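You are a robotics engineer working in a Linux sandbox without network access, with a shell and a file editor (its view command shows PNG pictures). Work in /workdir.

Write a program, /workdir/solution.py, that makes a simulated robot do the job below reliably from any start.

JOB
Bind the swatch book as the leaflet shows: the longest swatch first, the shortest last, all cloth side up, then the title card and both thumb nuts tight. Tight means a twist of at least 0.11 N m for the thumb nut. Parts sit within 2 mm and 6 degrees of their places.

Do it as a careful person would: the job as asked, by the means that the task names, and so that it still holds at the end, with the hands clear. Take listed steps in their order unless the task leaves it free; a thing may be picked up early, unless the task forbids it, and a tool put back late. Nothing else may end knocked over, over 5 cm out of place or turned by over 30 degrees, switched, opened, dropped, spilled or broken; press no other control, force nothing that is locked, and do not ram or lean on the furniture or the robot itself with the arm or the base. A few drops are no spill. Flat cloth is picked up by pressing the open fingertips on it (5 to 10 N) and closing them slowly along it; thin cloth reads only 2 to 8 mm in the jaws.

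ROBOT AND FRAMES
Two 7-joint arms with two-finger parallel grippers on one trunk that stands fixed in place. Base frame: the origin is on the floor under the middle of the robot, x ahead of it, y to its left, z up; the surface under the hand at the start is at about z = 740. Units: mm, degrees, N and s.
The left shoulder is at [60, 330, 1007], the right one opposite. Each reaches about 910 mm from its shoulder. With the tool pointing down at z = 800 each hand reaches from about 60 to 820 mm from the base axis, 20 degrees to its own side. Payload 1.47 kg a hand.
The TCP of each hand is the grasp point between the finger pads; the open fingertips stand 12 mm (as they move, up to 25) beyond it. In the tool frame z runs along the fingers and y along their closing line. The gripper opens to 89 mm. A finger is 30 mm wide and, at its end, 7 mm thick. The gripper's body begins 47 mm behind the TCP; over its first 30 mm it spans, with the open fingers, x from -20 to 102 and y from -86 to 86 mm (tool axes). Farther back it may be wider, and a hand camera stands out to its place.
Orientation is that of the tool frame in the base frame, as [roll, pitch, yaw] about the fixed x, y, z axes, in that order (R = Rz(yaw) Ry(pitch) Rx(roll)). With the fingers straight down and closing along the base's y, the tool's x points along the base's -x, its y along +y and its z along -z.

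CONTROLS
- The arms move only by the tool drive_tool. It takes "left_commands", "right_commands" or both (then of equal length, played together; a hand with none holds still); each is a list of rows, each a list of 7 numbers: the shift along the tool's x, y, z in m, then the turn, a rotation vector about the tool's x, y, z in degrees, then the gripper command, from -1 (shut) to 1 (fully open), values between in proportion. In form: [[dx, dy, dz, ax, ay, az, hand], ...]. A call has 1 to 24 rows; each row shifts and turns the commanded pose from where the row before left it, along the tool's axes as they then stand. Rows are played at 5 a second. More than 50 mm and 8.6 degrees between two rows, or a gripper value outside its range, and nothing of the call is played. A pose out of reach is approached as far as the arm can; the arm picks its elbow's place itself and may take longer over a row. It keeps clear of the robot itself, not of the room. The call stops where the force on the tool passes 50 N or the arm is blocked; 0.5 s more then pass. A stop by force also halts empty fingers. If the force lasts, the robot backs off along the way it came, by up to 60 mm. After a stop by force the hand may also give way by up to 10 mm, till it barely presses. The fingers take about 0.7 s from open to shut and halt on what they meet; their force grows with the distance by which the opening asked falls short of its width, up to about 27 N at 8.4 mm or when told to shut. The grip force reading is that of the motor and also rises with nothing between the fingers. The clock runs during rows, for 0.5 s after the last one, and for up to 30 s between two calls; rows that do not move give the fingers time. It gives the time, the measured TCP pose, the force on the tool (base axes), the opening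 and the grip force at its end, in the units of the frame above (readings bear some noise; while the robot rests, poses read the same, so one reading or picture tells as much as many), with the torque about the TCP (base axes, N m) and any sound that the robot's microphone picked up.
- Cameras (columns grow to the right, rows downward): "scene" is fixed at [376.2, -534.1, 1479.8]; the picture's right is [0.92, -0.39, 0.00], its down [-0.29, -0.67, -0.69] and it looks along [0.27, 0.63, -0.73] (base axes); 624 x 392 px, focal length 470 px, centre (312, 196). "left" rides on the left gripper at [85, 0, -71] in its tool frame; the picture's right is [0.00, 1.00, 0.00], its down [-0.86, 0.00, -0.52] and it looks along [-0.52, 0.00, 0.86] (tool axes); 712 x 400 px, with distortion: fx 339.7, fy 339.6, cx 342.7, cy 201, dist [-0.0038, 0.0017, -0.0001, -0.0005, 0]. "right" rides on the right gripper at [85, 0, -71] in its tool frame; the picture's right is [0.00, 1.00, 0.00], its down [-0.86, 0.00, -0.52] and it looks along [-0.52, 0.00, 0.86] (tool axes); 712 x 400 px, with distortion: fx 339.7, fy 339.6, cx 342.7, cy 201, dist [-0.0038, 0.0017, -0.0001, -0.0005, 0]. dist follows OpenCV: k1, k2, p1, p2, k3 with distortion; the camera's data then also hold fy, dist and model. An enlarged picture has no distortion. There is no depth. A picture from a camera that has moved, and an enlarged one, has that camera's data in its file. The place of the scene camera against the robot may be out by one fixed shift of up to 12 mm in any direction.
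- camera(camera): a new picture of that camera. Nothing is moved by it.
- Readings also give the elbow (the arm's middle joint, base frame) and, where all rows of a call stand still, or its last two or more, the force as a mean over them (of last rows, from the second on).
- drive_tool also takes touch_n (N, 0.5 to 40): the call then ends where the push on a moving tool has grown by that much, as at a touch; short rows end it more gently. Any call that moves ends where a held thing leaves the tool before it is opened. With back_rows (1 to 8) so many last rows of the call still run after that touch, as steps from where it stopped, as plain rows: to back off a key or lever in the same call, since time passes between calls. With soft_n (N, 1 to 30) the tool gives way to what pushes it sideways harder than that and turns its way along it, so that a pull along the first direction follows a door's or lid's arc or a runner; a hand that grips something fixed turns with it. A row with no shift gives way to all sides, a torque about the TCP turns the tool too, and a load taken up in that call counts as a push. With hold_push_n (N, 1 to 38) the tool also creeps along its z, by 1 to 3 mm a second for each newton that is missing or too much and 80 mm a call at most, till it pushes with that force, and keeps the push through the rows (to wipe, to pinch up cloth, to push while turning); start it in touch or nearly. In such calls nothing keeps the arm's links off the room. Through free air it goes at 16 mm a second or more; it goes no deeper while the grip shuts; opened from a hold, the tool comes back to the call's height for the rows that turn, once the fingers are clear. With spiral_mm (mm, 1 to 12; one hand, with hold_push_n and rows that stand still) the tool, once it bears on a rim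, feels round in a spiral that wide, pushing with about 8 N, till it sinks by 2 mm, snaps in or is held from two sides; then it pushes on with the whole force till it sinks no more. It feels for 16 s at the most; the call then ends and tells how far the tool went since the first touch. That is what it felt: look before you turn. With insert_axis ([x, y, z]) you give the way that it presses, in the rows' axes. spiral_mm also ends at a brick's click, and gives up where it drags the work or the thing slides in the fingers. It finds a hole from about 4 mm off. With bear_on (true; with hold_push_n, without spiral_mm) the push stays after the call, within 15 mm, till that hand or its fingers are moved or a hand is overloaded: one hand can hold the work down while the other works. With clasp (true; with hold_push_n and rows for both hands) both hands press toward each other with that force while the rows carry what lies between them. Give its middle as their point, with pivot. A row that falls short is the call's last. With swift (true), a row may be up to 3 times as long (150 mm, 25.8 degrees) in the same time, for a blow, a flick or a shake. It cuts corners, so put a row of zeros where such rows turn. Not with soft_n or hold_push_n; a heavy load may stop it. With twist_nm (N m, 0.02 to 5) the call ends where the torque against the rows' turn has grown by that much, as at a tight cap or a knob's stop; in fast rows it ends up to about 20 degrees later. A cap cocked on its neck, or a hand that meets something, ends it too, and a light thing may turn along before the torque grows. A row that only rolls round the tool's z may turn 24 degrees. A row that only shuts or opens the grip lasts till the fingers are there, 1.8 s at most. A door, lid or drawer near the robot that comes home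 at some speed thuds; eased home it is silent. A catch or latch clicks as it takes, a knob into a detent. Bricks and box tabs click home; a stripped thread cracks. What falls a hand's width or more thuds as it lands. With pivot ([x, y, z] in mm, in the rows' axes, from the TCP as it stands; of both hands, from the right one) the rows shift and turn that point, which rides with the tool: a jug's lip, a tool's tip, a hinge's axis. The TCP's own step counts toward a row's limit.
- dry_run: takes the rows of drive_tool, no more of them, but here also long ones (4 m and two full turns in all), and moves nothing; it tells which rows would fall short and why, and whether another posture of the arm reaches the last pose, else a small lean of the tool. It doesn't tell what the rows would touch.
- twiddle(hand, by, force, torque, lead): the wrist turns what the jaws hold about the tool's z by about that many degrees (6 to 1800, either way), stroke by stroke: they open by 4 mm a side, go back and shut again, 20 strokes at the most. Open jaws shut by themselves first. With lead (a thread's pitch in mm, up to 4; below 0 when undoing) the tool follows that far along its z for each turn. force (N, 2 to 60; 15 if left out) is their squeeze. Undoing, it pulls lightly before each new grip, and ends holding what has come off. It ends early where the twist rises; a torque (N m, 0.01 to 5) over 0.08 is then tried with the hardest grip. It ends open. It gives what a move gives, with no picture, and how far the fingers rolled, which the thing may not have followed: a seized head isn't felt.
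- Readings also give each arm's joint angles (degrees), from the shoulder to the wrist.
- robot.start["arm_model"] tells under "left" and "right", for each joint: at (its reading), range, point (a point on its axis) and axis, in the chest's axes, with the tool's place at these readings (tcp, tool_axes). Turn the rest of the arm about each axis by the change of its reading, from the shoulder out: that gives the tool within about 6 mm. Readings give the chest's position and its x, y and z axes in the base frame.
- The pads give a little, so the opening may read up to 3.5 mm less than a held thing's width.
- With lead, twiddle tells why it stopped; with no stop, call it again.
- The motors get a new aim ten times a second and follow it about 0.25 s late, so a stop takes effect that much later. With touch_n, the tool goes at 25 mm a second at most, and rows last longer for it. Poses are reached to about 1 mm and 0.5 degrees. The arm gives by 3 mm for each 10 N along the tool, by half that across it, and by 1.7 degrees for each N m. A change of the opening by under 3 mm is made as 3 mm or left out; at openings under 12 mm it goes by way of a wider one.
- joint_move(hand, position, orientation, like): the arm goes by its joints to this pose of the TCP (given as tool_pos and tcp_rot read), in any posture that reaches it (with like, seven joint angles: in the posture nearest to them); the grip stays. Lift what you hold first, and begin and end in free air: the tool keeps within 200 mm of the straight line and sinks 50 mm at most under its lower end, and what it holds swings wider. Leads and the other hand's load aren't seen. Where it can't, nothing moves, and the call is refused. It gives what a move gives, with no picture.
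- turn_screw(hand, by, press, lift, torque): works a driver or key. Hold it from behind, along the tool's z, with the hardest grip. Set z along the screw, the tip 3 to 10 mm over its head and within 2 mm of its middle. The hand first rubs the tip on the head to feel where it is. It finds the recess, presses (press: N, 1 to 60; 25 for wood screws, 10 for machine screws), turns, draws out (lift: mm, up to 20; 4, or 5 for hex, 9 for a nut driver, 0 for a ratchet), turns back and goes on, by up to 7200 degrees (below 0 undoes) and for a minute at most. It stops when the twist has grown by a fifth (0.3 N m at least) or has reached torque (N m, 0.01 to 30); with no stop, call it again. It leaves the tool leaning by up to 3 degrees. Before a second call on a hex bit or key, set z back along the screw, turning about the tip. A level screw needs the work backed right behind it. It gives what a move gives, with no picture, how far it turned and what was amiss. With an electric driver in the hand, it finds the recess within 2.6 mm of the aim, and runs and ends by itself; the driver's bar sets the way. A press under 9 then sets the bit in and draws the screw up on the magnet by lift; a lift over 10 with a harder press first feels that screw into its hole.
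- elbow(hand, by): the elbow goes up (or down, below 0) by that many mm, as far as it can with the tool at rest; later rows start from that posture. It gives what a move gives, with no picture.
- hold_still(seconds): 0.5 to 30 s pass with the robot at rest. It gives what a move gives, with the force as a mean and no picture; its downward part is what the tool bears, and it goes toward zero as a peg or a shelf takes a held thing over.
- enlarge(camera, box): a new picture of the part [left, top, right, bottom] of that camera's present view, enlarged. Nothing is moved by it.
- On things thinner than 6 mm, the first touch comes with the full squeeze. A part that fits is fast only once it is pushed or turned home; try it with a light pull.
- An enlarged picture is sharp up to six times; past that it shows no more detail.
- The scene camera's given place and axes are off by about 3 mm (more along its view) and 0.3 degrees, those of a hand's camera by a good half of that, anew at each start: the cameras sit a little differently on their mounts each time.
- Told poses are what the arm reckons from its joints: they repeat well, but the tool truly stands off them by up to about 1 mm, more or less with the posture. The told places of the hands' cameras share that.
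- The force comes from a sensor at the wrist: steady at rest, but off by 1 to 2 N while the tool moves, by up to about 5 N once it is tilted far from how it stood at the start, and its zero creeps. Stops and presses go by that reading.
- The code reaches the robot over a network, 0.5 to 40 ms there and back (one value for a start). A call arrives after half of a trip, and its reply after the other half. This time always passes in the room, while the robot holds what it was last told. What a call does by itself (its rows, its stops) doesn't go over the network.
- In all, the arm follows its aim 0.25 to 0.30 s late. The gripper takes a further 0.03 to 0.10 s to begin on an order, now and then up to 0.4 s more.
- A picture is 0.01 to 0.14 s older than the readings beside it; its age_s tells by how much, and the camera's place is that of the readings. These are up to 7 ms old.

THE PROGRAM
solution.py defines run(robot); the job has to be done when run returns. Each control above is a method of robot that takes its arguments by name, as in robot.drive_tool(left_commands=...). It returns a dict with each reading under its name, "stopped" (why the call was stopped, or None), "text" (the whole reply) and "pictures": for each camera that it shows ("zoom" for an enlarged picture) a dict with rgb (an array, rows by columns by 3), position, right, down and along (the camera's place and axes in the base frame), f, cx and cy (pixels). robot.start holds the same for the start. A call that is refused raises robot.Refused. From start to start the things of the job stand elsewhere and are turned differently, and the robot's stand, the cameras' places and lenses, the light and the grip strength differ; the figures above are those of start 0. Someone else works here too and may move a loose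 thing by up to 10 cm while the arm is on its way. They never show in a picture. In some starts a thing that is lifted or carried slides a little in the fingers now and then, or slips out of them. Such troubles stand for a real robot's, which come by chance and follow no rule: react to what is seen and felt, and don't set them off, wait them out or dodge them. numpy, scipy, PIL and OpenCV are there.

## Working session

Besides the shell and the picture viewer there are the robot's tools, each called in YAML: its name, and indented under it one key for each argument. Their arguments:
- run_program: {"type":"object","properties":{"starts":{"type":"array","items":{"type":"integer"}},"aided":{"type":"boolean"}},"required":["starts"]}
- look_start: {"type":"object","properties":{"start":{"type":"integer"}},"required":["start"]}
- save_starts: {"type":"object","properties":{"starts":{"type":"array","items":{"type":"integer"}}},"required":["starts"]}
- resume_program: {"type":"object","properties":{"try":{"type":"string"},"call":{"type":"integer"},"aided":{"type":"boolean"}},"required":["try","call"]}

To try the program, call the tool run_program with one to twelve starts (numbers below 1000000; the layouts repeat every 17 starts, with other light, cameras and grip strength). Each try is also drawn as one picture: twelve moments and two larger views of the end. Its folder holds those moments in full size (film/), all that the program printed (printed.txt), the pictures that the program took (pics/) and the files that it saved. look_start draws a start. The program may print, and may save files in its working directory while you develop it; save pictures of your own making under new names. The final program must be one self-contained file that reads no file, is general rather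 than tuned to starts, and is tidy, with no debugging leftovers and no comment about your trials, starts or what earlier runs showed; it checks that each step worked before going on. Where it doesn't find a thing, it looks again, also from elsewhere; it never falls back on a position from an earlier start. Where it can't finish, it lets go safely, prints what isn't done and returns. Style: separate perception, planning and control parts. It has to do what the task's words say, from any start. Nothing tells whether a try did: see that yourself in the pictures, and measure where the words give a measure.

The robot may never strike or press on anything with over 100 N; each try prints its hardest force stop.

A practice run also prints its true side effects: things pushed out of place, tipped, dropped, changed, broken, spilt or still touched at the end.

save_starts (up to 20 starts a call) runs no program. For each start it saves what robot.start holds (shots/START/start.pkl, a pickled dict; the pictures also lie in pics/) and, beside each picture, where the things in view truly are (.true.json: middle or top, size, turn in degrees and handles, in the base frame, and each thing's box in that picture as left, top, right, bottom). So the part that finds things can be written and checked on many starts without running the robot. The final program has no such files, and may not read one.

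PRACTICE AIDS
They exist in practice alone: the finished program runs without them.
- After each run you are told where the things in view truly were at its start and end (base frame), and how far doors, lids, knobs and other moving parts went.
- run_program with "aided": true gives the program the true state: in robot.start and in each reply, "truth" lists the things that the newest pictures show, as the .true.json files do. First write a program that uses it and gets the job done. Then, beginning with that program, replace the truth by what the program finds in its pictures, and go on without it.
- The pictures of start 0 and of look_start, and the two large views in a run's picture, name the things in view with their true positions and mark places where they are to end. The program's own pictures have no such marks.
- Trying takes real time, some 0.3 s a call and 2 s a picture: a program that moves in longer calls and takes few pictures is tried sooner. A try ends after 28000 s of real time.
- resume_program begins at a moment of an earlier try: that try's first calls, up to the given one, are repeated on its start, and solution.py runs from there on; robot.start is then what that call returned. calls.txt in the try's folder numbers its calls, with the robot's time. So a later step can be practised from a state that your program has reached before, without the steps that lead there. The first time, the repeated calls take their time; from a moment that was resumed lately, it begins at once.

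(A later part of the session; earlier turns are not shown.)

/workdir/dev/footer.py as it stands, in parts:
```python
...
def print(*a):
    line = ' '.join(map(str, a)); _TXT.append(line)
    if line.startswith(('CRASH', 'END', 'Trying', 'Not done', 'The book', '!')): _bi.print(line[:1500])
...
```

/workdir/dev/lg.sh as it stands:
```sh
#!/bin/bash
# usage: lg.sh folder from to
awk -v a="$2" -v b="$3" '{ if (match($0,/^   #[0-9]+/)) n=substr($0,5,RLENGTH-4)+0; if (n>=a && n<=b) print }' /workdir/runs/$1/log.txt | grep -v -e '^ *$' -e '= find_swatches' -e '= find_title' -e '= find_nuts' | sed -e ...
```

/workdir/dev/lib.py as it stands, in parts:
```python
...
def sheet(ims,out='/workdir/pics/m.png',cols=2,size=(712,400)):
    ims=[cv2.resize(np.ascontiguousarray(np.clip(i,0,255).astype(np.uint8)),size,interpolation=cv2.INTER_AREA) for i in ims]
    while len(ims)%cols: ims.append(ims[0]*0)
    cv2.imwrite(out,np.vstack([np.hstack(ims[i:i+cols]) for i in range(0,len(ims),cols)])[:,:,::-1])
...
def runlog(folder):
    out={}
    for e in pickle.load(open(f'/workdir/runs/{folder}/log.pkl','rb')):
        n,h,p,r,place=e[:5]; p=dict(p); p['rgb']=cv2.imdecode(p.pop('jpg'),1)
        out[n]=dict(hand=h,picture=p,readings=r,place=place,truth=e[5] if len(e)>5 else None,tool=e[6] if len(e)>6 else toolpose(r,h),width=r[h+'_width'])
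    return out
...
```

run_program:
  starts: [1,3,10,13]

```text
start 1: the program ran to its end; ended at 625 s after 254 calls; force stops 0; side effects: none; picture: runs/020_start1/film.png
truly, at the start (base frame, mm): red swatch middle [584.0, -68.0, 758.0], turned -88.0 degrees; green swatch middle [592.0, 426.0, 758.0], turned -91.0 degrees; cream swatch middle [590.0, 244.0, 758.0], turned -89.0 degrees; blue swatch middle [578.0, -247.0, 758.0], turned -88.0 degrees; yellow swatch middle [576.0, 25.0, 758.0], turned -91.0 degrees; purple swatch middle [574.0, 514.0, 758.0], turned -89.0 degrees; teal swatch middle [572.0, -157.0, 758.0], turned -88.0 degrees; orange swatch middle [525.0, 335.0, 758.0], turned -91.0 degrees; pink swatch middle [663.0, 334.0, 758.0], turned -89.0 degrees; title card middle [712.0, 24.0, 758.0], turned -90.0 degrees; thumb nut middle [800.0, -172.0, 747.0], turned -8.0 degrees; thumb nut middle [716.0, -60.0, 756.0], turned -53.0 degrees; book back middle [578.0, 134.0, 770.0], turned -90.0 degrees; swatch work board middle [609.0, 134.0, 748.0], turned -90.0 degrees
truly, at the end (base frame, mm): red swatch middle [579.0, 134.0, 754.0], turned -90.0 degrees; green swatch middle [587.0, 134.0, 757.0], turned -90.0 degrees; cream swatch middle [595.0, 134.0, 760.0], turned -90.0 degrees; blue swatch middle [603.0, 134.0, 763.0], turned -90.0 degrees; yellow swatch middle [610.0, 134.0, 766.0], turned -91.0 degrees; purple swatch middle [619.0, 134.0, 769.0], turned -90.0 degrees; teal swatch middle [626.0, 134.0, 772.0], turned -90.0 degrees; orange swatch middle [634.0, 134.0, 775.0], turned -90.0 degrees; pink swatch middle [642.0, 134.0, 778.0], turned -90.0 degrees; title card middle [652.0, 134.0, 781.0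], turned -90.0 degrees; thumb nut middle [663.0, 152.0, 790.0], turned -121.0 degrees; thumb nut middle [663.0, 116.0, 790.0], turned -28.0 degrees
Trying again: the jaws missed a thumb nut.
The book is bound and both nuts are tight.
END 254 calls

start 3: the program ran to its end; ended at 656 s after 266 calls; force stops 0; side effects: none; picture: runs/020_start3/film.png
truly, at the start (base frame, mm): red swatch middle [584.0, -18.0, 758.0], turned -88.0 degrees; green swatch middle [592.0, 476.0, 758.0], turned -91.0 degrees; cream swatch middle [590.0, 294.0, 758.0], turned -89.0 degrees; blue swatch middle [578.0, -197.0, 758.0], turned -88.0 degrees; yellow swatch middle [576.0, 75.0, 758.0], turned -91.0 degrees; purple swatch middle [574.0, 564.0, 758.0], turned -89.0 degrees; teal swatch middle [572.0, -107.0, 758.0], turned -88.0 degrees; orange swatch middle [525.0, 385.0, 758.0], turned -91.0 degrees; pink swatch middle [663.0, 384.0, 758.0], turned -89.0 degrees; title card middle [712.0, 74.0, 758.0], turned -90.0 degrees; thumb nut middle [709.0, 177.0, 756.0], turned -79.0 degrees; thumb nut middle [730.0, -141.0, 756.0], turned 28.0 degrees; book back middle [578.0, 184.0, 770.0], turned -90.0 degrees; swatch work board middle [609.0, 184.0, 748.0], turned -90.0 degrees
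truly, at the end (base frame, mm): pink swatch middle [643.0, 185.0, 778.0], turned -91.0 degrees; title card middle [651.0, 185.0, 781.0], turned -90.0 degrees; thumb nut middle [664.0, 166.0, 790.0], turned -122.0 degrees; thumb nut middle [664.0, 202.0, 790.0], turned -136.0 degrees
Trying again: the left hand was stopped: stopped in row 6 (left hand): the held thing left the tool; the commanded pose is now the measured one.
The book is bound and both nuts are tight.
END 266 calls

start 10: the program ran to its end; ended at 672 s after 287 calls; force stops 0; side effects: none; picture: runs/020_start10/film.png
truly, at the start (base frame, mm): red swatch middle [584.0, -18.0, 758.0], turned -88.0 degrees; green swatch middle [592.0, 476.0, 758.0], turned -91.0 degrees; cream swatch middle [590.0, 294.0, 758.0], turned -89.0 degrees; blue swatch middle [578.0, -197.0, 758.0], turned -88.0 degrees; yellow swatch middle [576.0, 75.0, 758.0], turned -91.0 degrees; purple swatch middle [574.0, 564.0, 758.0], turned -89.0 degrees; teal swatch middle [572.0, -107.0, 758.0], turned -88.0 degrees; orange swatch middle [525.0, 385.0, 758.0], turned -91.0 degrees; pink swatch middle [663.0, 384.0, 758.0], turned -89.0 degrees; title card middle [712.0, 74.0, 758.0], turned -90.0 degrees; thumb nut middle [639.0, -120.0, 756.0], turned -89.0 degrees; thumb nut middle [765.0, -160.0, 756.0], turned -10.0 degrees; book back middle [578.0, 184.0, 770.0], turned -90.0 degrees; swatch work board middle [609.0, 184.0, 748.0], turned -90.0 degrees
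truly, at the end (base frame, mm): orange swatch middle [634.0, 184.0, 775.0], turned -89.0 degrees; pink swatch middle [642.0, 184.0, 778.0], turned -89.0 degrees; title card middle [651.0, 184.0, 781.0], turned -90.0 degrees; thumb nut middle [664.0, 167.0, 790.0], turned -79.0 degrees; thumb nut middle [663.0, 203.0, 790.0], turned -29.0 degrees
Trying again: the left hand was stopped: stopped in row 6 (left hand): the held thing left the tool; the commanded pose is now the measured one.
Trying again: the jaws missed the 150 mm swatch.
The book is bound and both nuts are tight.
END 287 calls

start 13: the program ran to its end; ended at 218 s after 162 calls; force stops 1, the hardest at 62 N; side effects: swatch blue is still touched; picture: runs/020_start13/film.png
truly, at the start (base frame, mm): red swatch middle [584.0, -18.0, 758.0], turned -88.0 degrees; green swatch middle [592.0, 476.0, 758.0], turned -91.0 degrees; cream swatch middle [590.0, 294.0, 758.0], turned -89.0 degrees; blue swatch middle [578.0, -197.0, 758.0], turned -88.0 degrees; yellow swatch middle [576.0, 75.0, 758.0], turned -91.0 degrees; purple swatch middle [574.0, 564.0, 758.0], turned -89.0 degrees; teal swatch middle [572.0, -107.0, 758.0], turned -88.0 degrees; orange swatch middle [525.0, 385.0, 758.0], turned -91.0 degrees; pink swatch middle [663.0, 384.0, 758.0], turned -89.0 degrees; title card middle [712.0, 74.0, 758.0], turned -90.0 degrees; thumb nut middle [584.0, -323.0, 747.0], turned -37.0 degrees; thumb nut middle [851.0, -104.0, 747.0], turned 167.0 degrees; book back middle [578.0, 184.0, 770.0], turned -90.0 degrees; swatch work board middle [609.0, 184.0, 748.0], turned -90.0 degrees
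truly, at the end (base frame, mm): red swatch middle [579.0, 187.0, 754.0], turned -91.0 degrees; green swatch middle [587.0, 187.0, 757.0], turned -91.0 degrees; cream swatch middle [595.0, 188.0, 760.0], turned -92.0 degrees; blue swatch middle [329.0, 419.0, 744.0], turned -92.0 degrees; yellow swatch middle [593.0, 201.0, 763.0], turned -95.0 degrees; purple swatch middle [574.0, 564.0, 758.0], turned -89.0 degrees; teal swatch middle [572.0, -107.0, 758.0], turned -88.0 degrees; orange swatch middle [525.0, 385.0, 758.0], turned -91.0 degrees; pink swatch middle [663.0, 384.0, 758.0], turned -89.0 degrees; title card middle [712.0, 74.0, 758.0], turned -90.0 degrees; thumb nut middle [584.0, -323.0, 747.0], turned -37.0 degrees; thumb nut middle [851.0, -104.0, 747.0], turned 167.0 degrees; book back middle [578.0, 185.0, 770.0], turned -90.0 degrees; swatch work board middle [609.0, 184.0, 748.0], turned -90.0 degrees
Trying again: the left hand was stopped: stopped in row 11 (left hand): the held thing left the tool; the commanded pose is now the measured one.
Trying again: the left hand was stopped: stopped in row 7 (left hand): the held thing left the tool; the commanded pose is now the measured one.
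Trying again: the 150 mm swatch slipped out of the jaws.
Trying again: the 150 mm swatch would not go onto the posts.
Trying again: the posts don't show.
Trying again: the left hand fell short of its aim.
Trying again: the left hand fell short of its aim.
Trying again: the left hand fell short of its aim.
Not done, because the left hand fell short of its aim. Left to do: bind the 150 mm swatch, bind the 134 mm swatch, bind the 118 mm swatch, bind the 102 mm swatch, bind the 86 mm swatch, bind the 70 mm swatch, bind the title card, make the right nut tight, make the left nut tight.
END 162 calls
```

```bash
cd /workdir && cat > dev/ls.sh <<'E'
#!/bin/bash
# usage: ls.sh folder from to [width]  (compact)
/workdir/dev/lg.sh "$1" "$2" "$3" 400 | grep -v -e '^> search' -e '= search' -e '^STATE' | sed -e 's/^    support/ sup/' -e "s/{'camera': '\([a-z]*\)'.*/\1/" -e 's/ ([0-9.]*s)//' -e 's/ -0\.0\b/ 0/g' -e 's/ 0\.0\b/ 0/g' -e 's/\[[0-9., ]*\] 0\.[0-9]* ->/->/' | awk '/^ sup/{printf "%s",$0; next}{printf "\n%s",$0}' | cut -c1-${4:-190}
E
chmod +x dev/ls.sh; grep -n '^Trying' runs/020_start13/log.txt | cut -c1-80; dev/ls.sh 020_start13 70 162
```

```text
199:Trying again: the left hand was stopped: stopped in row 11 (left hand): the 
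231:Trying again: the left hand was stopped: stopped in row 7 (left hand): the h
275:Trying again: the 150 mm swatch slipped out of the jaws.
348:Trying again: the 150 mm swatch would not go onto the posts.
399:Trying again: the posts don't show.
404:Trying again: the left hand fell short of its aim.
409:Trying again: the left hand fell short of its aim.
414:Trying again: the left hand fell short of its aim.

   #70 camera left
> confirm Card(150 <639.74 -196.70 759.60|0.0 0 1.5>) .
  = locate <639.74 -196.70 759.60|0.0 0 1.5> 9 -> <638.87 -196.07 759.17|0.2 0.1 1.5> sup 1.00
> pick_up Card(150 <638.87 -196.07 759.17|-0.0 0 1.5>) Grip(left tool<587.11 -197.45 774.21|180.0 -12.0 1.5> d9.0 o72 c4.5 goal<648.74 183.79 790.10|0.0 0 0.1>)
   #71 left 3 t102.0 [586.6, -197.2, 786.1] [-179.6, -12.1, 1.5] F [0.4, -0.1, 0.1] w 72.0  
   #72 left {'touch_n': 6.0} t103.8 [587.5, -197.3, 774.1] [179.7, -11.8, 1.6] F [0.3, 0.1, 0] w 72.0  
   #73 left 2 t105.5 [587.5, -197.3, 774.1] [179.8, -11.8, 1.6] F [0.2, 0, 0] w 57.9  
> thread Card(150 <638.87 -196.07 759.17|-0.0 0 1.5>)
   #74 left 14 t108.3 [584.9, 123.0, 798.8] [-179.7, -12.1, 0.2] F [0.3, 0.1, -0.3] w 0 STOP row 11 (left hand): the held thing left the tool
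Trying again: the left hand was stopped: STOP row 11 (left hand): the held thing left the tool
> recover 
> let_go 
   #75 left 2 t109.8 [584.8, 122.9, 799.0] [-179.8, -12.1, 0.2] F [0.5, 0, -0.2] w 72.0  
   #76 left 2 t110.8 [585.3, 122.8, 839.4] [-179.8, -12.2, 0.2] F [0.4, 0, -0.1] w 72.0  
   #77 left 5 t112.4 [570.5, 183.2, 954.2] [-179.9, -20.0, 0] F [0.3, 0, -0.3] w 88.8  
   #78 camera left
  = locate <664.40 183.57 790.10|0.0 0 0> 5 -> <665.57 183.52 789.95|-0.0 -0.1 0> sup 0.94
  = find_book 739.60 -> <665.57 183.52 789.95|-0.0 -0.1 0>
> bind Card(150 <636.70 123.31 783.96|0.3 -0.1 0.3>)
   #79 left 3 t113.9 [573.5, 122.9, 953.9] [-179.9, -19.9, -0.1] F [0.3, 0.1, -0.1] w 88.8  
   #80 camera left
   #81 left 6 t116.5 [605.0, 74.6, 828.6] [179.9, -6.2, 1.8] F [0.3, 0, -0.3] w 88.8  
   #82 camera left
> confirm Card(150 <637.71 75.03 759.60|0.0 0 1.5>) .
  = locate <637.71 75.03 759.60|0.0 0 1.5> 9 -> <637.05 75.29 761.40|0.2 0.1 1.5> sup 0.97
> pick_up Card(150 <637.05 75.29 761.40|-0.0 0 1.5>) Grip(left tool<603.74 74.39 775.23|180.0 -6.0 1.5> d9.0 o72 c0.4 goal<648.74 183.79 790.10|0.0 0 0.1>)
   #83 left 3 t118.2 [603.1, 75.2, 787.1] [179.7, -5.7, 1.3] F [0.5, 0, 0] w 72.0  
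   #84 left {'touch_n': 6.0} t120.0 [604.6, 73.9, 775.3] [-179.6, -5.9, 1.7] F [0.4, 0, 0.1] w 72.0  
   #85 left 2 t121.3 [604.6, 73.8, 775.5] [-179.6, -5.9, 1.7] F [0.5, -0.1, 0] w 58.5  
> thread Card(150 <637.05 75.29 761.40|-0.0 0 1.5>)
   #86 left 7 t123.1 [602.3, 183.9, 816.0] [-179.9, -6.3, 0] F [0.4, 0.1, -0.2] w 2.4 STOP row 7 (left hand): the held thing left the tool
Trying again: the left hand was stopped: STOP row 7 (left hand): the held thing left the tool
> recover 
> let_go 
   #87 left 2 t124.6 [602.4, 183.7, 816.1] [-179.9, -6.3, 0] F [0.4, 0.2, 0] w 72.0  
   #88 left 2 t125.5 [601.9, 184.0, 856.5] [-179.9, -6.3, 0] F [0.3, 0, 0] w 72.0  
   #89 left 4 t127.0 [570.4, 183.4, 953.9] [179.9, -20.2, 0.1] F [0.3, 0, -0.2] w 88.8  
   #90 camera left
  = locate <667.09 184.25 790.10|0.0 0 0> 5 -> None sup 0.68
  = find_book 739.60 -> None
  = locate <663.74 183.81 790.10|0.0 0 0.1> 2 -> <665.83 183.55 790.00|-0.0 -0.1 0> sup 0.66
> bind Card(150 <635.69 183.93 802.07|0.1 -0.3 0>)
   #91 left 2 t128.3 [574.1, 184.1, 953.9] [179.9, -20.1, 0.1] F [0.1, 0.1, 0.1] w 88.8  
   #92 camera left
   #93 left 5 t130.9 [624.6, 140.2, 840.5] [-157.8, -12.0, -3.8] F [0.7, 0.2, -0.7] w 88.8  
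   #94 camera left
> confirm Card(150 <637.55 147.73 765.32|21.6 -1.0 0.6>) .
  = locate <637.55 147.73 765.32|21.6 -1.0 0.6> 9 -> <637.66 147.65 765.54|21.1 -1.1 0.6> sup 1.00
> pick_up Card(150 <637.66 147.65 765.54|21.1 -1.1 0.6>) Grip(left tool<621.72 139.55 785.76|-158.4 -12.3 -3.7> d2.0 o68 c9.2 goal<648.74 183.79 790.10|0.0 0 0.1>)
   #95 left 3 t133.0 [621.2, 137.6, 790.1] [-158.3, -12.2, -4.2] F [0.7, 0.2, -0.7] w 68.1  
   #96 left 2 t133.9 [622.3, 137.9, 790.4] [-158.3, -12.2, -3.7] F [0.6, 0.1, -0.5] w 68.1  
   #97 left {'touch_n': 6.0} t135.5 [621.5, 140.2, 783.1] [-158.3, -12.2, -3.7] F [0.6, 0.2, -0.5] w 68.1  
   #98 left 2 t137.2 [621.9, 141.0, 783.2] [-158.4, -12.2, -3.7] F [0.8, -0.1, -0.4] w 57.9  
> thread Card(150 <637.66 147.65 765.54|21.1 -1.1 0.6>)
   #99 left 6 t139.0 [619.8, 182.3, 821.9] [180.0, -12.2, 0.3] F [0.3, -0.1, -0.2] w 57.9  
   #100 enlarge left
  = locate <635.54 183.30 802.33|-0.0 -0.2 0.3> 8 -> <636.32 183.22 804.22|-1.2 -3.5 1.1> sup 0.78
  = locate <663.74 183.81 790.10|0.0 0 0.1> 5 -> <664.15 183.57 790.10|-0.0 0 0> sup 1.00
   #101 left 2 t140.2 [648.1, 182.4, 820.1] [-179.1, -8.6, -1.1] F [0.5, 0.1, -0.4] w 57.9  
   #102 left 2 t141.1 [649.3, 182.4, 817.1] [-178.5, -8.9, -1.1] F [1.3, 0, 1.8] w 57.9  
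   #103 left 2 t142.0 [649.0, 182.8, 816.7] [-179.1, -8.7, -1.0] F [1.6, -0.9, 3.1] w 57.9  
   #104 left {'touch_n': 12.0} t143.6 [649.8, 182.3, 816.3] [-179.4, -8.6, -1.0] F [-2.5, 0.4, 8.4] w 47.7 STOP row 5 (left hand): the force on the tool changed by as much as was asked
Trying again: the 150 mm swatch slipped out of the jaws.
> recover 
> let_go 
   #105 left 2 t146.6 [649.8, 181.3, 818.3] [-179.4, -8.6, -1.0] F [0.4, 0.1, 0] w 68.1  
   #106 left 2 t147.6 [648.3, 182.9, 853.0] [-179.0, -8.5, -1.0] F [0.4, 0.1, 0] w 68.1  
   #107 left 2 t148.5 [650.0, 181.6, 857.7] [-179.4, -8.7, -1.0] F [0.3, 0.1, 0] w 68.1  
   #108 left 5 t150.1 [571.3, 183.5, 954.2] [180.0, -20.1, 0.1] F [0.2, -0.2, 0] w 88.8  
   #109 camera left
  = locate <664.90 183.97 790.10|0.0 0 0> 5 -> <665.22 183.65 789.95|-0.0 -0.1 0> sup 0.77
  = find_book 739.60 -> <665.22 183.65 789.95|-0.0 -0.1 0>
> bind Card(150 <665.20 183.09 797.63|-0.5 0.1 -0.1>)
   #110 left 2 t151.5 [602.4, 183.5, 954.0] [180.0, -20.0, 0.1] F [0.3, 0.1, 0] w 88.8  
   #111 camera left
   #112 left 5 t155.1 [615.3, 128.7, 836.4] [-165.7, -3.3, -12.2] F [0.7, 0.2, -0.3] w 88.8  
   #113 camera left
> confirm Card(150 <664.52 125.47 759.00|14.2 2.4 -10.5>) .
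  = locate <664.52 125.47 759.00|14.2 2.4 -10.5> 9 -> <663.92 125.88 759.69|14.9 3.1 -10.3> sup 1.00
> pick_up Card(150 <663.92 125.88 759.69|14.9 3.1 -10.3>) Grip(left tool<615.27 129.68 780.98|-165.1 -2.7 -11.8> d3.5 o72 c6.7 goal<649.15 183.58 790.10|0.0 0 0>)
   #114 left 3 t157.4 [614.6, 128.0, 787.0] [-165.1, -2.5, -11.9] F [0.7, 0.2, -0.4] w 72.0  
   #115 left {'touch_n': 6.0} t159.2 [615.5, 131.0, 776.5] [-165.1, -2.4, -11.9] F [-0.2, 0.3, 1.3] w 72.0  
   #116 left 2 t160.9 [616.0, 129.3, 778.2] [-165.3, -3.0, -12.0] F [-0.8, -1.1, 3.3] w 57.9  
> thread Card(150 <663.92 125.88 759.69|14.9 3.1 -10.3>)
   #117 left 6 t162.7 [586.2, 184.2, 816.7] [-179.9, -5.9, -0.1] F [0.4, -0.1, -0.1] w 57.9  
   #118 enlarge left
  = locate <635.64 184.86 800.00|0.1 0.1 -0.1> 8 -> <635.49 184.30 799.93|-2.3 -0.1 0.1> sup 0.97
  = locate <664.15 183.57 790.10|0.0 0 0> 5 -> <664.25 183.29 790.09|-0.0 0 0> sup 1.00
   #119 left 2 t163.8 [615.1, 182.4, 819.0] [-177.3, -5.8, -0.3] F [0.4, 0.2, -0.2] w 57.9  
   #120 left 2 t164.8 [615.3, 182.8, 813.7] [-178.0, -5.6, -0.2] F [0.5, 0, -0.1] w 57.9  
   #121 left {'touch_n': 12.0} t167.0 [615.0, 182.3, 804.4] [-177.7, -6.5, -0.1] F [0.5, -0.2, -0.2] w 57.9 STOP row 9 (left hand): the force on the tool changed by as much as was asked
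   #122 enlarge left
  = locate <664.46 183.24 788.17|-0.1 -0.7 0.3> 3 -> <663.00 183.11 796.80|-1.3 -10.5 0.3> sup 0.96
  = thread  -> False
> thread Card(150 <663.92 125.88 759.69|14.9 3.1 -10.3>)
   #123 left 4 t168.6 [587.0, 182.9, 820.3] [-177.4, -5.0, -0.6] F [0.6, 0.1, -0.1] w 57.9  
   #124 enlarge left
  = locate <636.03 183.52 802.78|0.2 0.8 -0.2> 8 -> <634.82 183.26 811.37|-0.4 -8.9 -0.5> sup 0.91
  = locate <664.25 183.29 790.09|0.0 0 0> 5 -> <664.57 183.23 790.09|-0.0 0 0> sup 1.00
   #125 left 3 t169.9 [618.8, 182.3, 817.8] [-177.1, 3.8, -0.3] F [0.5, 0.1, -0.1] w 57.9  
   #126 left 2 t170.9 [618.8, 182.1, 813.7] [-177.1, 3.7, 0.2] F [0.4, 0.1, 0.1] w 57.9  
   #127 left {'touch_n': 12.0} t173.1 [619.1, 182.5, 804.0] [-176.6, 3.7, 0.3] F [-0.5, 0.1, 1.4] w 58.5 STOP row 8 (left hand): the force on the tool changed by as much as was asked
   #128 enlarge left
  = locate <665.01 183.78 787.95|0.4 -0.2 0.3> 3 -> None sup 0.30
  = thread  -> False
> thread Card(150 <663.92 125.88 759.69|14.9 3.1 -10.3>)
   #129 left 4 t174.7 [590.1, 182.7, 818.0] [-177.3, 4.0, -0.2] F [0.7, 0.1, 0] w 58.5  
   #130 enlarge left
  = locate <635.93 183.42 801.70|-0.3 0.1 -0.1> 8 -> <634.68 182.93 811.05|-1.8 -9.6 -0.7> sup 0.80
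  = locate <664.57 183.23 790.09|0.0 0 0> 5 -> <664.41 183.52 790.09|-0.0 0 0.1> sup 1.00
   #131 left 3 t176.0 [621.7, 181.7, 816.0] [-175.3, 13.5, 0.9] F [0.6, 0.1, -0.1] w 58.5  
   #132 left 2 t177.0 [621.6, 182.7, 811.8] [-175.3, 13.4, 0.9] F [0.7, 0.1, 0.1] w 58.5  
   #133 left {'touch_n': 12.0} t178.9 [622.3, 182.8, 804.7] [-175.1, 13.5, 1.2] F [0.5, 0.2, 0.8] w 58.5 STOP row 7 (left hand): the force on the tool changed by as much as was asked
   #134 enlarge left
  = locate <665.10 184.23 790.50|0.3 -0.1 0.2> 3 -> None sup 0.37
  = thread  -> False
Trying again: the 150 mm swatch would not go onto the posts.
> recover 
> put_down <663.92 125.88 759.69|14.9 3.1 -10.3>
   #135 left 6 t180.9 [620.9, 127.9, 798.4] [-160.4, 16.1, -6.2] F [1.0, 0.4, -0.4] w 58.5  
   #136 left {'touch_n': 3.0} t182.7 [622.0, 128.8, 786.6] [-159.8, 15.8, -5.5] F [1.0, 0.2, 0] w 58.5  
> let_go 
   #137 left 2 t183.8 [622.0, 128.8, 786.6] [-159.8, 15.7, -5.5] F [0.9, 0.3, -0.1] w 72.0  
   #138 left 2 t184.9 [621.9, 128.7, 826.9] [-159.8, 15.7, -5.5] F [0.9, 0.5, -0.2] w 72.3  
   #139 left 8 t187.9 [572.6, 182.0, 954.5] [-179.9, -19.7, -0.3] F [0.3, 0.1, 0.3] w 88.8  
   #140 camera left
  = locate <666.99 182.07 790.10|0.0 0 0> 5 -> None sup 0.73
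  = find_book 739.60 -> None
  = locate <664.41 183.52 790.09|0.0 0 0.1> 2 -> <665.16 183.35 789.95|-0.0 -0.1 0> sup 0.73
> bind Card(150 <663.92 125.88 759.69|14.9 3.1 -10.3>)
   #141 left 7 t191.1 [615.2, 131.3, 835.9] [-165.0, -2.9, -11.6] F [0.6, 0.1, -0.4] w 88.8  
   #142 camera left
> confirm Card(150 <663.92 125.88 759.69|14.9 3.1 -10.3>) .
  = locate <663.92 125.88 759.69|14.9 3.1 -10.3> 9 -> <665.50 125.75 759.76|13.6 3.3 -11.4> sup 1.00
> pick_up Card(150 <665.50 125.75 759.76|13.6 3.3 -11.4>) Grip(left tool<617.13 131.19 780.18|-166.4 -2.6 -12.9> d4.7 o72 c5.5 goal<649.41 183.50 790.09|0.0 0 0.1>)
   #143 left 3 t193.3 [616.6, 129.4, 787.8] [-166.6, -2.5, -12.8] F [0.4, 0.1, -0.3] w 72.0  
   #144 left {'touch_n': 6.0} t195.2 [617.6, 131.7, 775.7] [-166.6, -2.5, -12.8] F [0.0, 0.1, 0.9] w 72.0  
   #145 left 2 t196.6 [617.3, 130.7, 777.3] [-166.8, -2.6, -13.1] F [-1.5, -0.8, 4.0] w 58.5  
> thread Card(150 <665.50 125.75 759.76|13.6 3.3 -11.4>)
   #146 left 6 t198.4 [586.8, 183.5, 815.3] [-179.3, -5.9, 0.1] F [0.2, 0, -0.1] w 58.5  
   #147 enlarge left
  = locate <636.18 184.51 799.88|0.7 0.1 0.2> 8 -> <635.26 183.77 800.22|-0.7 -0.5 0.3> sup 0.94
  = locate <664.41 183.52 790.09|0.0 0 0.1> 5 -> <664.48 183.14 790.09|-0.0 0 0> sup 1.00
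   #148 left 2 t199.5 [615.9, 183.0, 817.3] [-178.8, -5.7, 0] F [0.1, 0, 0] w 58.5  
   #149 left 2 t200.5 [616.7, 183.0, 812.8] [-178.6, -5.0, -0.5] F [0.2, 0.1, -0.1] w 58.5  
   #150 left {'touch_n': 12.0} t202.4 [616.8, 182.6, 807.9] [-178.4, -5.7, -0.3] F [0.4, -0.1, 0] w 57.9 STOP row 7 (left hand): the force on the tool changed by as much as was asked
   #151 enlarge left
  = locate <665.21 182.84 792.66|0.2 -0.3 -0.1> 3 -> <664.87 182.82 796.26|-0.1 -5.1 -0.1> sup 0.86
  = thread  -> False
> thread Card(150 <665.50 125.75 759.76|13.6 3.3 -11.4>)
   #152 left 4 t204.0 [587.5, 182.7, 817.8] [-178.8, -5.0, -0.3] F [0.1, 0.1, 0.1] w 57.9  
   #153 enlarge left
  = locate <635.72 182.80 801.97|-0.2 0.4 -0.1> 8 -> <635.36 182.82 805.57|-0.3 -4.5 -0.2> sup 0.95
  = locate <664.48 183.14 790.09|0.0 0 0> 5 -> None sup 0.21
Trying again: the posts don't show.
> recover 
> put_down <665.50 125.75 759.76|13.6 3.3 -11.4>
   #154 left 6 t206.0 [618.9, 129.8, 798.1] [-164.0, -2.2, -12.8] F [-4.8, -1.1, 10.1] w 57.9  
   #155 left 2 t207.0 [619.5, 129.6, 797.7] [-164.7, -2.6, -12.7] F [-8.2, -2.3, 20.4] w 57.9  
Trying again: the left hand fell short of its aim.
> recover 
> put_down <665.50 125.75 759.76|13.6 3.3 -11.4>
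   #156 left 4 t208.3 [618.5, 133.7, 798.2] [-164.6, -2.2, -12.4] F [-11.8, 2.7, 26.4] w 57.9  
   #157 left 2 t209.3 [619.5, 131.8, 797.7] [-164.4, -2.4, -12.3] F [-14.1, 4.5, 33.8] w 57.9  
Trying again: the left hand fell short of its aim.
> recover 
> put_down <665.50 125.75 759.76|13.6 3.3 -11.4>
   #158 left 4 t210.7 [619.9, 127.7, 796.5] [-165.0, -2.1, -13.8] F [-9.3, 0.6, 37.0] w 57.9  
   #159 left 2 t211.6 [620.6, 125.9, 795.4] [-165.0, -2.0, -13.6] F [-5.9, -4.6, 37.6] w 57.9  
Trying again: the left hand fell short of its aim.
> put_down <665.50 125.75 759.76|13.6 3.3 -11.4>
   #160 left 4 t213.0 [617.1, 127.3, 794.8] [-165.0, -1.7, -13.5] F [-6.4, -8.8, 39.7] w 57.9  
   #161 left 2 t214.0 [617.7, 126.3, 793.7] [-165.0, -1.8, -13.2] F [-8.6, -12.8, 42.3] w 57.9  
   #162 left 24 t217.9 [343.4, 418.7, 761.2] [-179.9, 0.2, -2.5] F [-0.5, 0, 3.2] w 57.9 STOP row 17 (left hand): the force on the tool passed its limit at 62 N (the readings are from after 
Not done, because the left hand fell short of its aim. Left to do: bind the 150 mm swatch, bind the 134 mm swatch, bind the 118 mm swatch, bind the 102 mm swatch, bind the 86 mm swatch, bind
```

View /workdir/runs/020_start13/film.png

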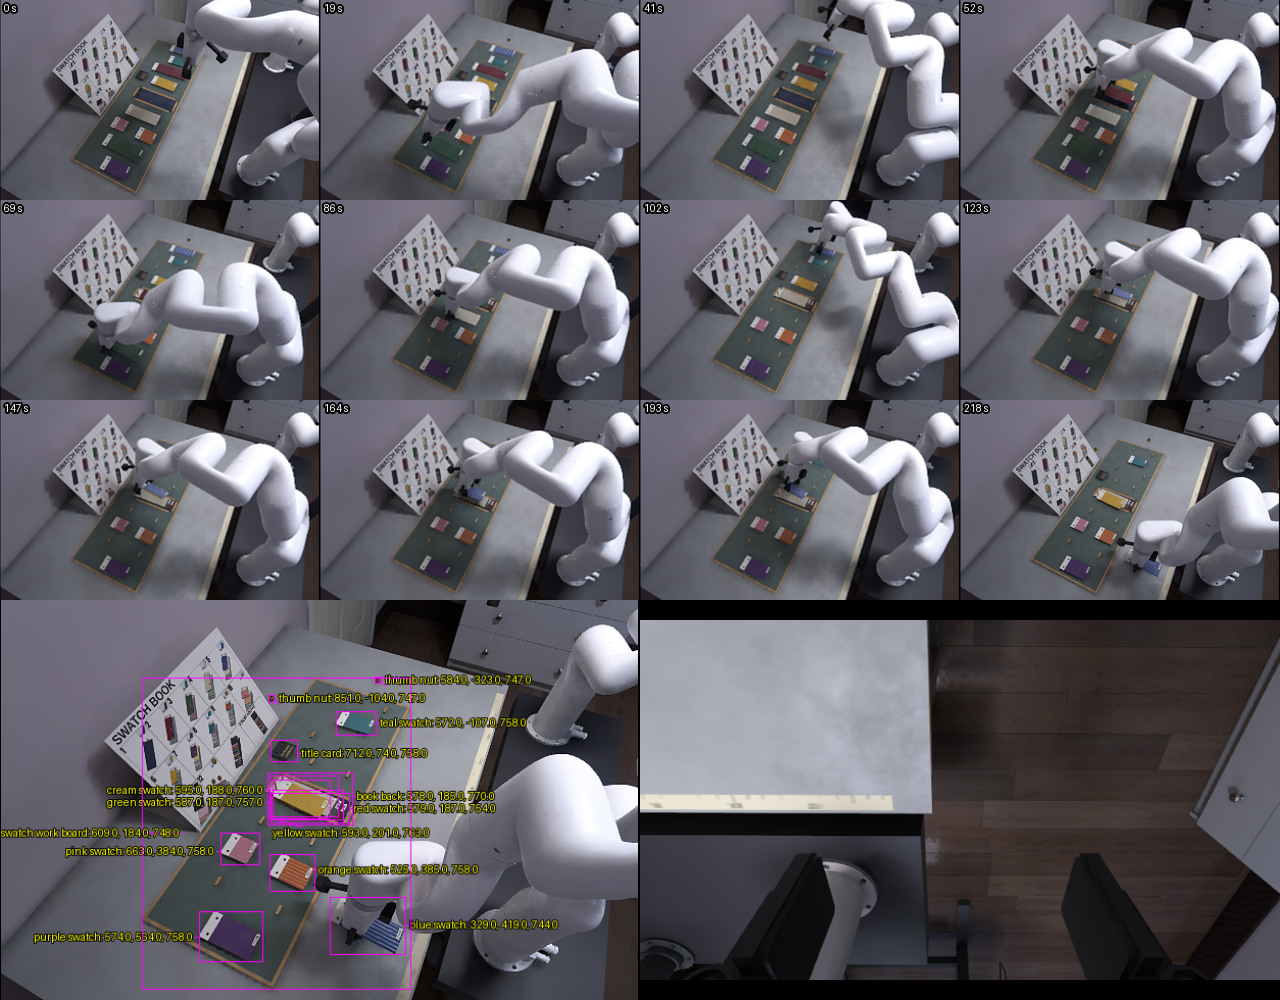

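```bash
cd /workdir && cat > dev/pics.py <<'E'
import sys; sys.path.insert(0,'/workdir/dev')
from lib import *
L=runlog(sys.argv[1]); ims=[]
for n in map(int,sys.argv[2:]):
    im=np.ascontiguousarray(np.clip(L[n]['picture']['rgb']*1.25,0,255).astype(np.uint8)); cv2.putText(im,str(n),(5,22),0,0.8,(255,0,0),2); ims.append(im)
sheet(ims,cols=3 if len(ims)>4 else 2,size=(534,300) if len(ims)>4 else (712,400))
E
python dev/pics.py 020_start13 80 82 92 94 100 111 122 142 153; grep -n 'find_swatches' runs/020_start13/log.txt | sed -n 10,30p | cut -c1-420
```

```text
118:  = find_swatches 759.60 -> [Card(70 <683.61 384.18 759.60|0.0 0.0 0.5>), Card(None <668.82 473.95 759.60|0.0 0.0 -1.2>)] (0.1s)
154:  = find_swatches 759.60 -> [Card(166 <659.50 293.55 759.60|0.0 0.0 0.5>), Card(70 <684.33 383.12 759.60|0.0 0.0 0.5>), Card(None <664.82 184.72 759.60|0.0 0.0 0.1>)] (0.3s)
190:  = find_swatches 759.60 -> [Card(None <608.98 -106.34 759.60|0.0 0.0 1.5>), Card(150 <638.92 -196.05 759.60|0.0 0.0 1.6>)] (0.1s)
213:  = find_swatches 759.60 -> [Card(102 <609.48 -105.84 759.60|0.0 0.0 1.5>), Card(86 <554.86 383.39 759.60|0.0 0.0 -0.8>), Card(150 <637.71 75.03 759.60|0.0 0.0 1.5>)] (0.2s)
222:  = find_swatches 759.60 -> [Card(150 <636.48 75.27 759.60|0.0 0.0 1.4>)] (0.1s)
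247:  = find_swatches 759.60 -> [Card(102 <609.36 -105.92 759.60|0.0 0.0 1.4>), Card(None <554.95 383.72 759.60|0.0 0.0 -1.0>), Card(70 <684.64 383.71 759.60|0.0 0.0 0.6>), Card(150 <661.17 183.93 798.84|-24.5 1.4 -4.0>), Card(150 <637.55 147.73 765.32|21.6 -1.0 0.6>)] (0.5s)
256:  = find_swatches 759.60 -> [Card(None <637.62 147.80 765.28|20.4 0.2 1.5>), Card(None <665.96 180.08 768.67|-4.6 0.5 0.5>)] (0.4s)
290:  = find_swatches 759.60 -> [Card(102 <609.58 -106.64 759.60|0.0 0.0 1.4>), Card(None <555.08 383.37 759.60|0.0 0.0 -1.0>), Card(70 <684.73 383.49 759.60|0.0 0.0 0.5>), Card(166 <664.67 183.14 759.60|0.0 0.0 0.5>), Card(150 <664.52 125.47 759.00|14.2 2.4 -10.5>)] (1.4s)
299:  = find_swatches 759.60 -> [Card(150 <663.95 126.59 759.59|6.8 1.7 -9.2>)] (0.5s)
371:  = find_swatches 759.60 -> [Card(150 <665.56 126.35 759.68|6.9 1.8 -10.6>)] (0.5s)
```

View /workdir/pics/m.png

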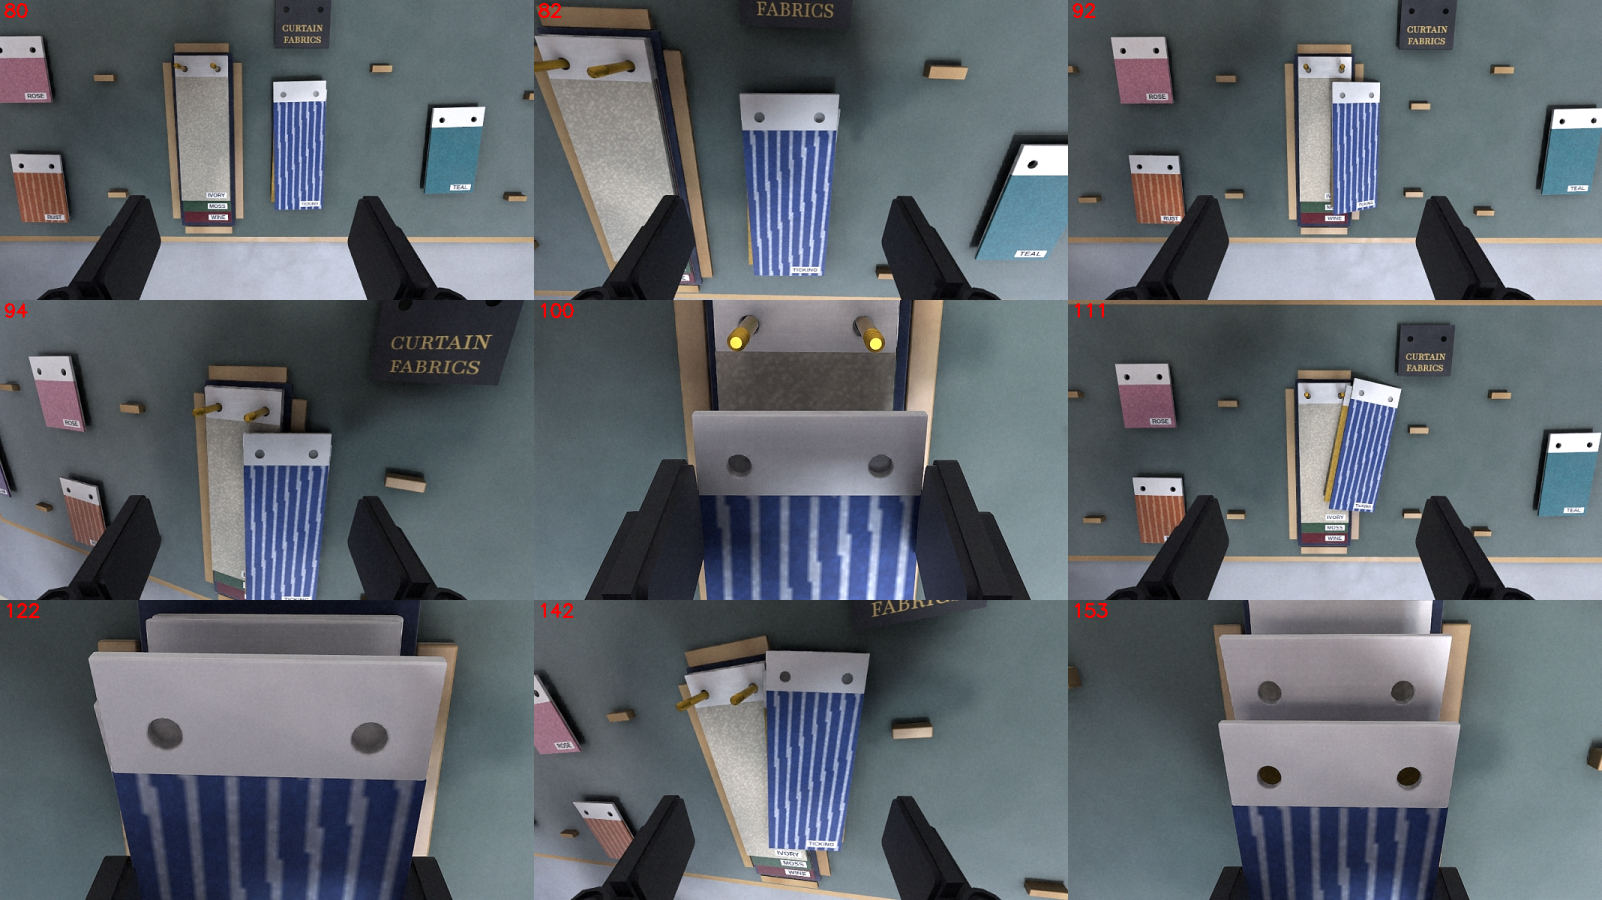

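```bash
cd /workdir && for f in 020_start1 020_start10; do n=$(awk '/^   #[0-9]+/{n=substr($1,2)} /^Trying again: the jaws/{print n}' runs/$f/log.txt); dev/ls.sh $f $((n-7)) $((n+11)); echo; done
```

```text
   #202 left 5 t399.9 [664.7, 117.1, 844.5] [179.9, 0, 0.2] F [-0.5, -0.1, 0.3] w 88.9  
   #203 enlarge left
  = locate <664.54 117.39 791.83|0.0 0 0.2> 4 -> <664.54 116.80 790.97|0.1 0.2 0.2> sup 0.86
  = sight_nut  -> <664.54 116.80 790.97|0.1 0.2 0.2>
> close 18.00
   #204 left 16 t404.0 [330.9, 501.5, 1002.2] [179.9, 0.1, 0.1] F [-0.2, -0.2, 0.4] w 88.9  
   #205 right 18 t408.2 [798.8, -169.5, 824.9] [179.9, -24.7, -19.9] F [0.1, 0.2, -0.3] w 88.9  
   #206 camera right
> confirm Nut(<800.57 -170.42 746.86|0.0 0 0>) .
  = locate_nut 9 -> <799.76 -171.59 747.01|-0.2 -0.1 0>
> pick_up Nut(<799.76 -171.59 747.01|0.0 0 0>) Grip(right tool<797.85 -170.90 771.14|180.0 -25.0 -20.0> d12.0 o31 c2.8 goal<615.32 -89.80 756.36|0.0 0 -44.8>)
   #207 right 3 t409.8 [797.6, -171.1, 786.7] [179.9, -25.4, -19.8] F [-0.1, -0.2, -0.2] w 30.8  
   #208 right {'touch_n': 6.0} t411.9 [797.9, -170.7, 771.7] [-179.9, -25.0, -20.0] F [0.0, 0, -0.1] w 30.8  
   #209 right 2 t413.3 [797.9, -170.9, 771.7] [-179.8, -25.0, -20.3] F [-0.1, -0.1, -0.2] w 0  
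Trying again: the jaws missed a thumb nut.
> recover 
> let_go 
   #210 right 2 t414.6 [797.9, -170.8, 771.7] [-179.8, -25.0, -20.3] F [-0.1, 0, -0.1] w 30.8  
   #211 right 2 t415.7 [797.8, -170.7, 811.9] [-179.8, -25.0, -20.3] F [0.2, 0.1, -0.5] w 30.8  
   #212 right 14 t419.2 [571.5, 135.0, 954.0] [180.0, -19.9, -0.1] F [0.1, 0.1, -0.4] w 88.5  
   #213 camera right
  = locate <665.24 133.55 790.86|0.0 0 0> 5 -> <665.65 134.13 790.79|0.0 0 0.1> sup 0.94
  = find_book 740.36 -> <665.65 134.13 790.79|0.0 0 0.1>
> close 18.00
   #214 right 12 t422.7 [777.7, -171.2, 954.9] [179.8, -20.0, 0.2] F [0.1, 0.1, -0.2] w 88.5  
   #215 camera right
   #216 right 9 t425.6 [866.8, -157.7, 827.1] [-179.8, -35.1, 29.8] F [0.0, 0.2, -0.1] w 88.5  
   #217 camera right
> confirm Nut(<873.19 -155.12 746.86|0.0 0 0>) .
  = locate_nut 9 -> <873.88 -154.61 746.69|-0.1 0.5 0>
> pick_up Nut(<873.88 -154.61 746.69|0.0 0 0>) Grip(right tool<867.70 -158.18 770.89|180.0 -35.0 30.0> d12.0 o31 c6.6 goal<615.32 -89.80 756.36|0.0 0 -44.8>)
   #218 right 3 t427.3 [868.0, -158.9, 785.8] [-179.8, -35.1, 29.8] F [-0.1, 0, 0] w 31.2  
   #219 right {'touch_n': 6.0} t429.3 [867.7, -158.2, 770.7] [179.5, -34.9, 30.5] F [0.0, -0.1, -0.2] w 31.2  
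   #220 right 2 t430.4 [867.8, -158.3, 770.8] [179.5, -34.9, 30.5] F [-0.1, -0.2, -0.1] w 16.7  
> put_down <615.32 -89.80 756.36|0.0 0 -44.8>


   #84 camera left
> confirm Card(150 <639.59 -122.19 761.42|0.0 0 4.0>) .
  = locate <639.59 -122.19 761.42|0.0 0 4.0> 9 -> <639.57 -120.66 767.42|0.4 -1.2 4.1> sup 1.00
   #85 left 4 t122.7 [603.3, -123.1, 840.7] [180.0, -11.9, 4.0] F [0.1, 0.3, 0.1] w 88.8  
   #86 camera left
> confirm Card(150 <639.57 -120.66 767.42|-0.0 0 4.1>) .
  = locate <639.57 -120.66 767.42|-0.0 0 4.1> 9 -> <639.26 -121.00 767.42|0.1 -1.4 4.0> sup 1.00
> pick_up Card(150 <639.26 -121.00 767.42|-0.0 0 4.0>) Grip(left tool<603.57 -123.52 785.45|180.0 -12.0 4.0> d6.0 o72 c3.5 goal<650.40 185.67 791.92|0.0 0 0.3>)
   #87 left 3 t124.7 [604.6, -122.9, 794.3] [180.0, -11.9, 4.0] F [0.4, 0.4, 0.2] w 71.6  
   #88 left 2 t125.7 [603.3, -124.0, 794.8] [-179.8, -12.3, 4.4] F [0.0, 0.4, 0.2] w 71.6  
   #89 left 2 t126.6 [603.8, -123.9, 793.8] [179.9, -11.9, 4.0] F [0.2, 0.4, 0.2] w 71.6  
   #90 left {'touch_n': 6.0} t128.6 [603.2, -123.1, 780.9] [179.9, -11.9, 4.0] F [0.6, 0.3, 0.9] w 72.0  
   #91 left 2 t130.4 [605.9, -123.1, 787.7] [179.6, -12.4, 4.2] F [1.5, 1.5, 7.4] w 2.8  
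Trying again: the jaws missed the 150 mm swatch.
> recover 
> let_go 
   #92 left 2 t132.4 [605.8, -122.8, 787.7] [179.5, -12.4, 4.2] F [0.6, 0.3, 0.2] w 72.0  
   #93 left 2 t133.5 [603.3, -123.5, 820.7] [179.9, -12.2, 4.1] F [0.1, 0.4, 0] w 72.0  
   #94 left 2 t134.5 [606.2, -122.0, 827.7] [179.5, -12.4, 4.1] F [0.3, 0.5, 0.2] w 72.0  
   #95 left 11 t137.5 [572.6, 185.2, 956.7] [179.8, -19.9, 0.1] F [0.2, 0.5, 0.4] w 88.8  
   #96 camera left
  = locate <666.66 183.62 791.92|0.0 0 0> 5 -> <666.00 184.99 791.74|-0.0 -0.1 0.3> sup 0.97
  = find_book 741.42 -> <666.00 184.99 791.74|-0.0 -0.1 0.3>
> bind Card(150 <641.73 -120.66 767.67|-0.4 -0.4 4.1>)
   #97 left 10 t140.5 [579.0, -123.3, 954.4] [-179.7, -20.0, -0.1] F [0.0, 0.8, 0.2] w 88.8  
   #98 camera left
   #99 left 6 t143.2 [607.3, -149.0, 816.1] [-179.7, -20.1, -0.2] F [0.1, 0.8, 0.3] w 88.8  
   #100 camera left
> confirm Card(150 <645.56 -148.29 761.42|0.0 0 5.9>) .
  = locate <645.56 -148.29 761.42|0.0 0 5.9> 9 -> <645.01 -148.09 766.93|2.8 -1.3 5.9> sup 0.94
   #101 left 4 t145.2 [610.7, -152.3, 839.7] [-177.6, -13.1, 5.5] F [0.1, 0.3, 0.5] w 88.8  
   #102 camera left
> confirm Card(150 <645.01 -148.09 766.93|2.8 -1.3 5.9>) .
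  = locate <645.01 -148.09 766.93|2.8 -1.3 5.9> 9 -> <644.85 -148.39 766.84|2.5 -1.6 5.8> sup 0.97
> pick_up Card(150 <644.85 -148.39 766.84|2.5 -1.6 5.8>) Grip(left tool<608.95 -152.89 784.44|-177.4 -13.6 5.3> d5.4 o72 c6.1 goal<650.40 185.67 791.92|0.0 0 0.3>)
```

```bash
cd /workdir && grep -h 'SCENE table' runs/019*/log.txt runs/020*/log.txt | cut -c1-60; grep -A1 '^> confirm Card' runs/020_start10/log.txt | grep locate | sed 's/.*-> //' | tr '\n' ' '; echo; grep -e 'touch_n.: 3' runs/020_start10/log.txt | cut -c1-140; python - <<'E'
import sys; sys.path.insert(0,'/workdir/dev')
from lib import *
L=runlog('020_start10'); print({n:e['place'] for n,e in L.items() if n<25 or n>270})
E
python dev/pics.py 020_start10 84 86 98 102
```

```text
SCENE table 739.80 <713.99 134.78 790.30|0.0 0.0 0.2> <836.1
SCENE table 739.99 <714.02 183.96 790.49|0.0 0.0 -0.1> <829.
SCENE table 740.36 <663.84 135.14 790.86|0.0 0.0 0.2> <773.9
SCENE table 741.42 <665.21 185.59 791.92|0.0 0.0 0.3> <779.2
SCENE table 739.60 <663.96 183.83 790.10|0.0 0.0 0.0> <782.4
SCENE table 741.11 <664.41 184.90 791.61|0.0 0.0 0.2> <784.5
<670.40 -15.25 761.07|0.3 -0.3 1.6> (0.2s) <669.92 476.25 761.27|0.7 -0.9 -1.0> (0.2s) <660.34 295.95 760.98|0.3 0.0 0.7> (0.1s) <639.93 -196.37 761.09|-0.4 0.2 1.5> (0.2s) <639.57 -120.66 767.42|0.4 -1.2 4.1> (0.2s) <639.26 -121.00 767.42|0.1 -1.4 4.0> (0.2s) <645.01 -148.09 766.93|2.8 -1.3 5.9> (0.2s) <644.85 -148.39 766.84|2.5 -1.6 5.8> (0.2s) <630.64 75.10 761.01|-0.1 0.0 -0.7> (0.2s) <619.37 566.44 761.16|0.3 -0.1 0.7> (0.2s) <612.73 -110.26 761.30|-0.1 -0.0 2.6> (0.2s) <555.13 385.67 760.80|-0.4 0.0 -0.7> (0.2s) <685.09 386.09 761.33|0.1 0.1 0.7> (0.1s) <725.26 75.12 762.02|0.2 -1.2 0.1> (0.2s) 
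   #227 drive_tool left {'touch_n': 3.0} t297.2 [578.0, -140.2, 779.7] [179.6, -15.4, -44.6] F [0.2, 0.1, 0.3] w 16.8 q6 [33.7, -6.7]  
   #241 drive_tool left {'touch_n': 3.0} t315.2 [666.2, 166.8, 819.0] [-179.9, 0.2, 0.3] F [-1.4, 0.2, 1.1] w 16.0 q6 [56.1, 8.0] stopped in
   #255 drive_tool right {'touch_n': 3.0} t473.4 [638.6, -39.7, 780.7] [-179.9, -15.1, -0.1] F [-0.1, 0.2, 0.0] w 16.8 q6 [30.2, 22.9]  
   #270 drive_tool left {'touch_n': 3.0} t498.9 [664.4, 203.7, 817.7] [179.6, -0.2, 0.0] F [0.7, -0.1, 1.1] w 15.6 q6 [53.1, 16.3] stopped i
{6: array([ 85. ,   0. , -70.5]), 8: array([ 84.32,   1.76, -68.1 ]), 10: array([ 84.32,   1.76, -68.1 ]), 12: array([ 84.36,   1.78, -68.04]), 14: array([ 84.4 ,   1.76, -68.01]), 16: array([ 84.41,   1.73, -68.  ]), 18: array([ 84.4 ,   1.76, -68.01]), 20: array([ 84.4 ,   1.76, -68.01]), 22: array([ 84.4 ,   1.76, -68.01]), 24: array([ 84.4 ,   1.76, -68.01]), 277: array([ 84.4 ,   1.76, -68.01]), 279: array([ 84.4 ,   1.76, -68.01]), 286: array([ 84.4 ,   1.76, -68.01])}
```

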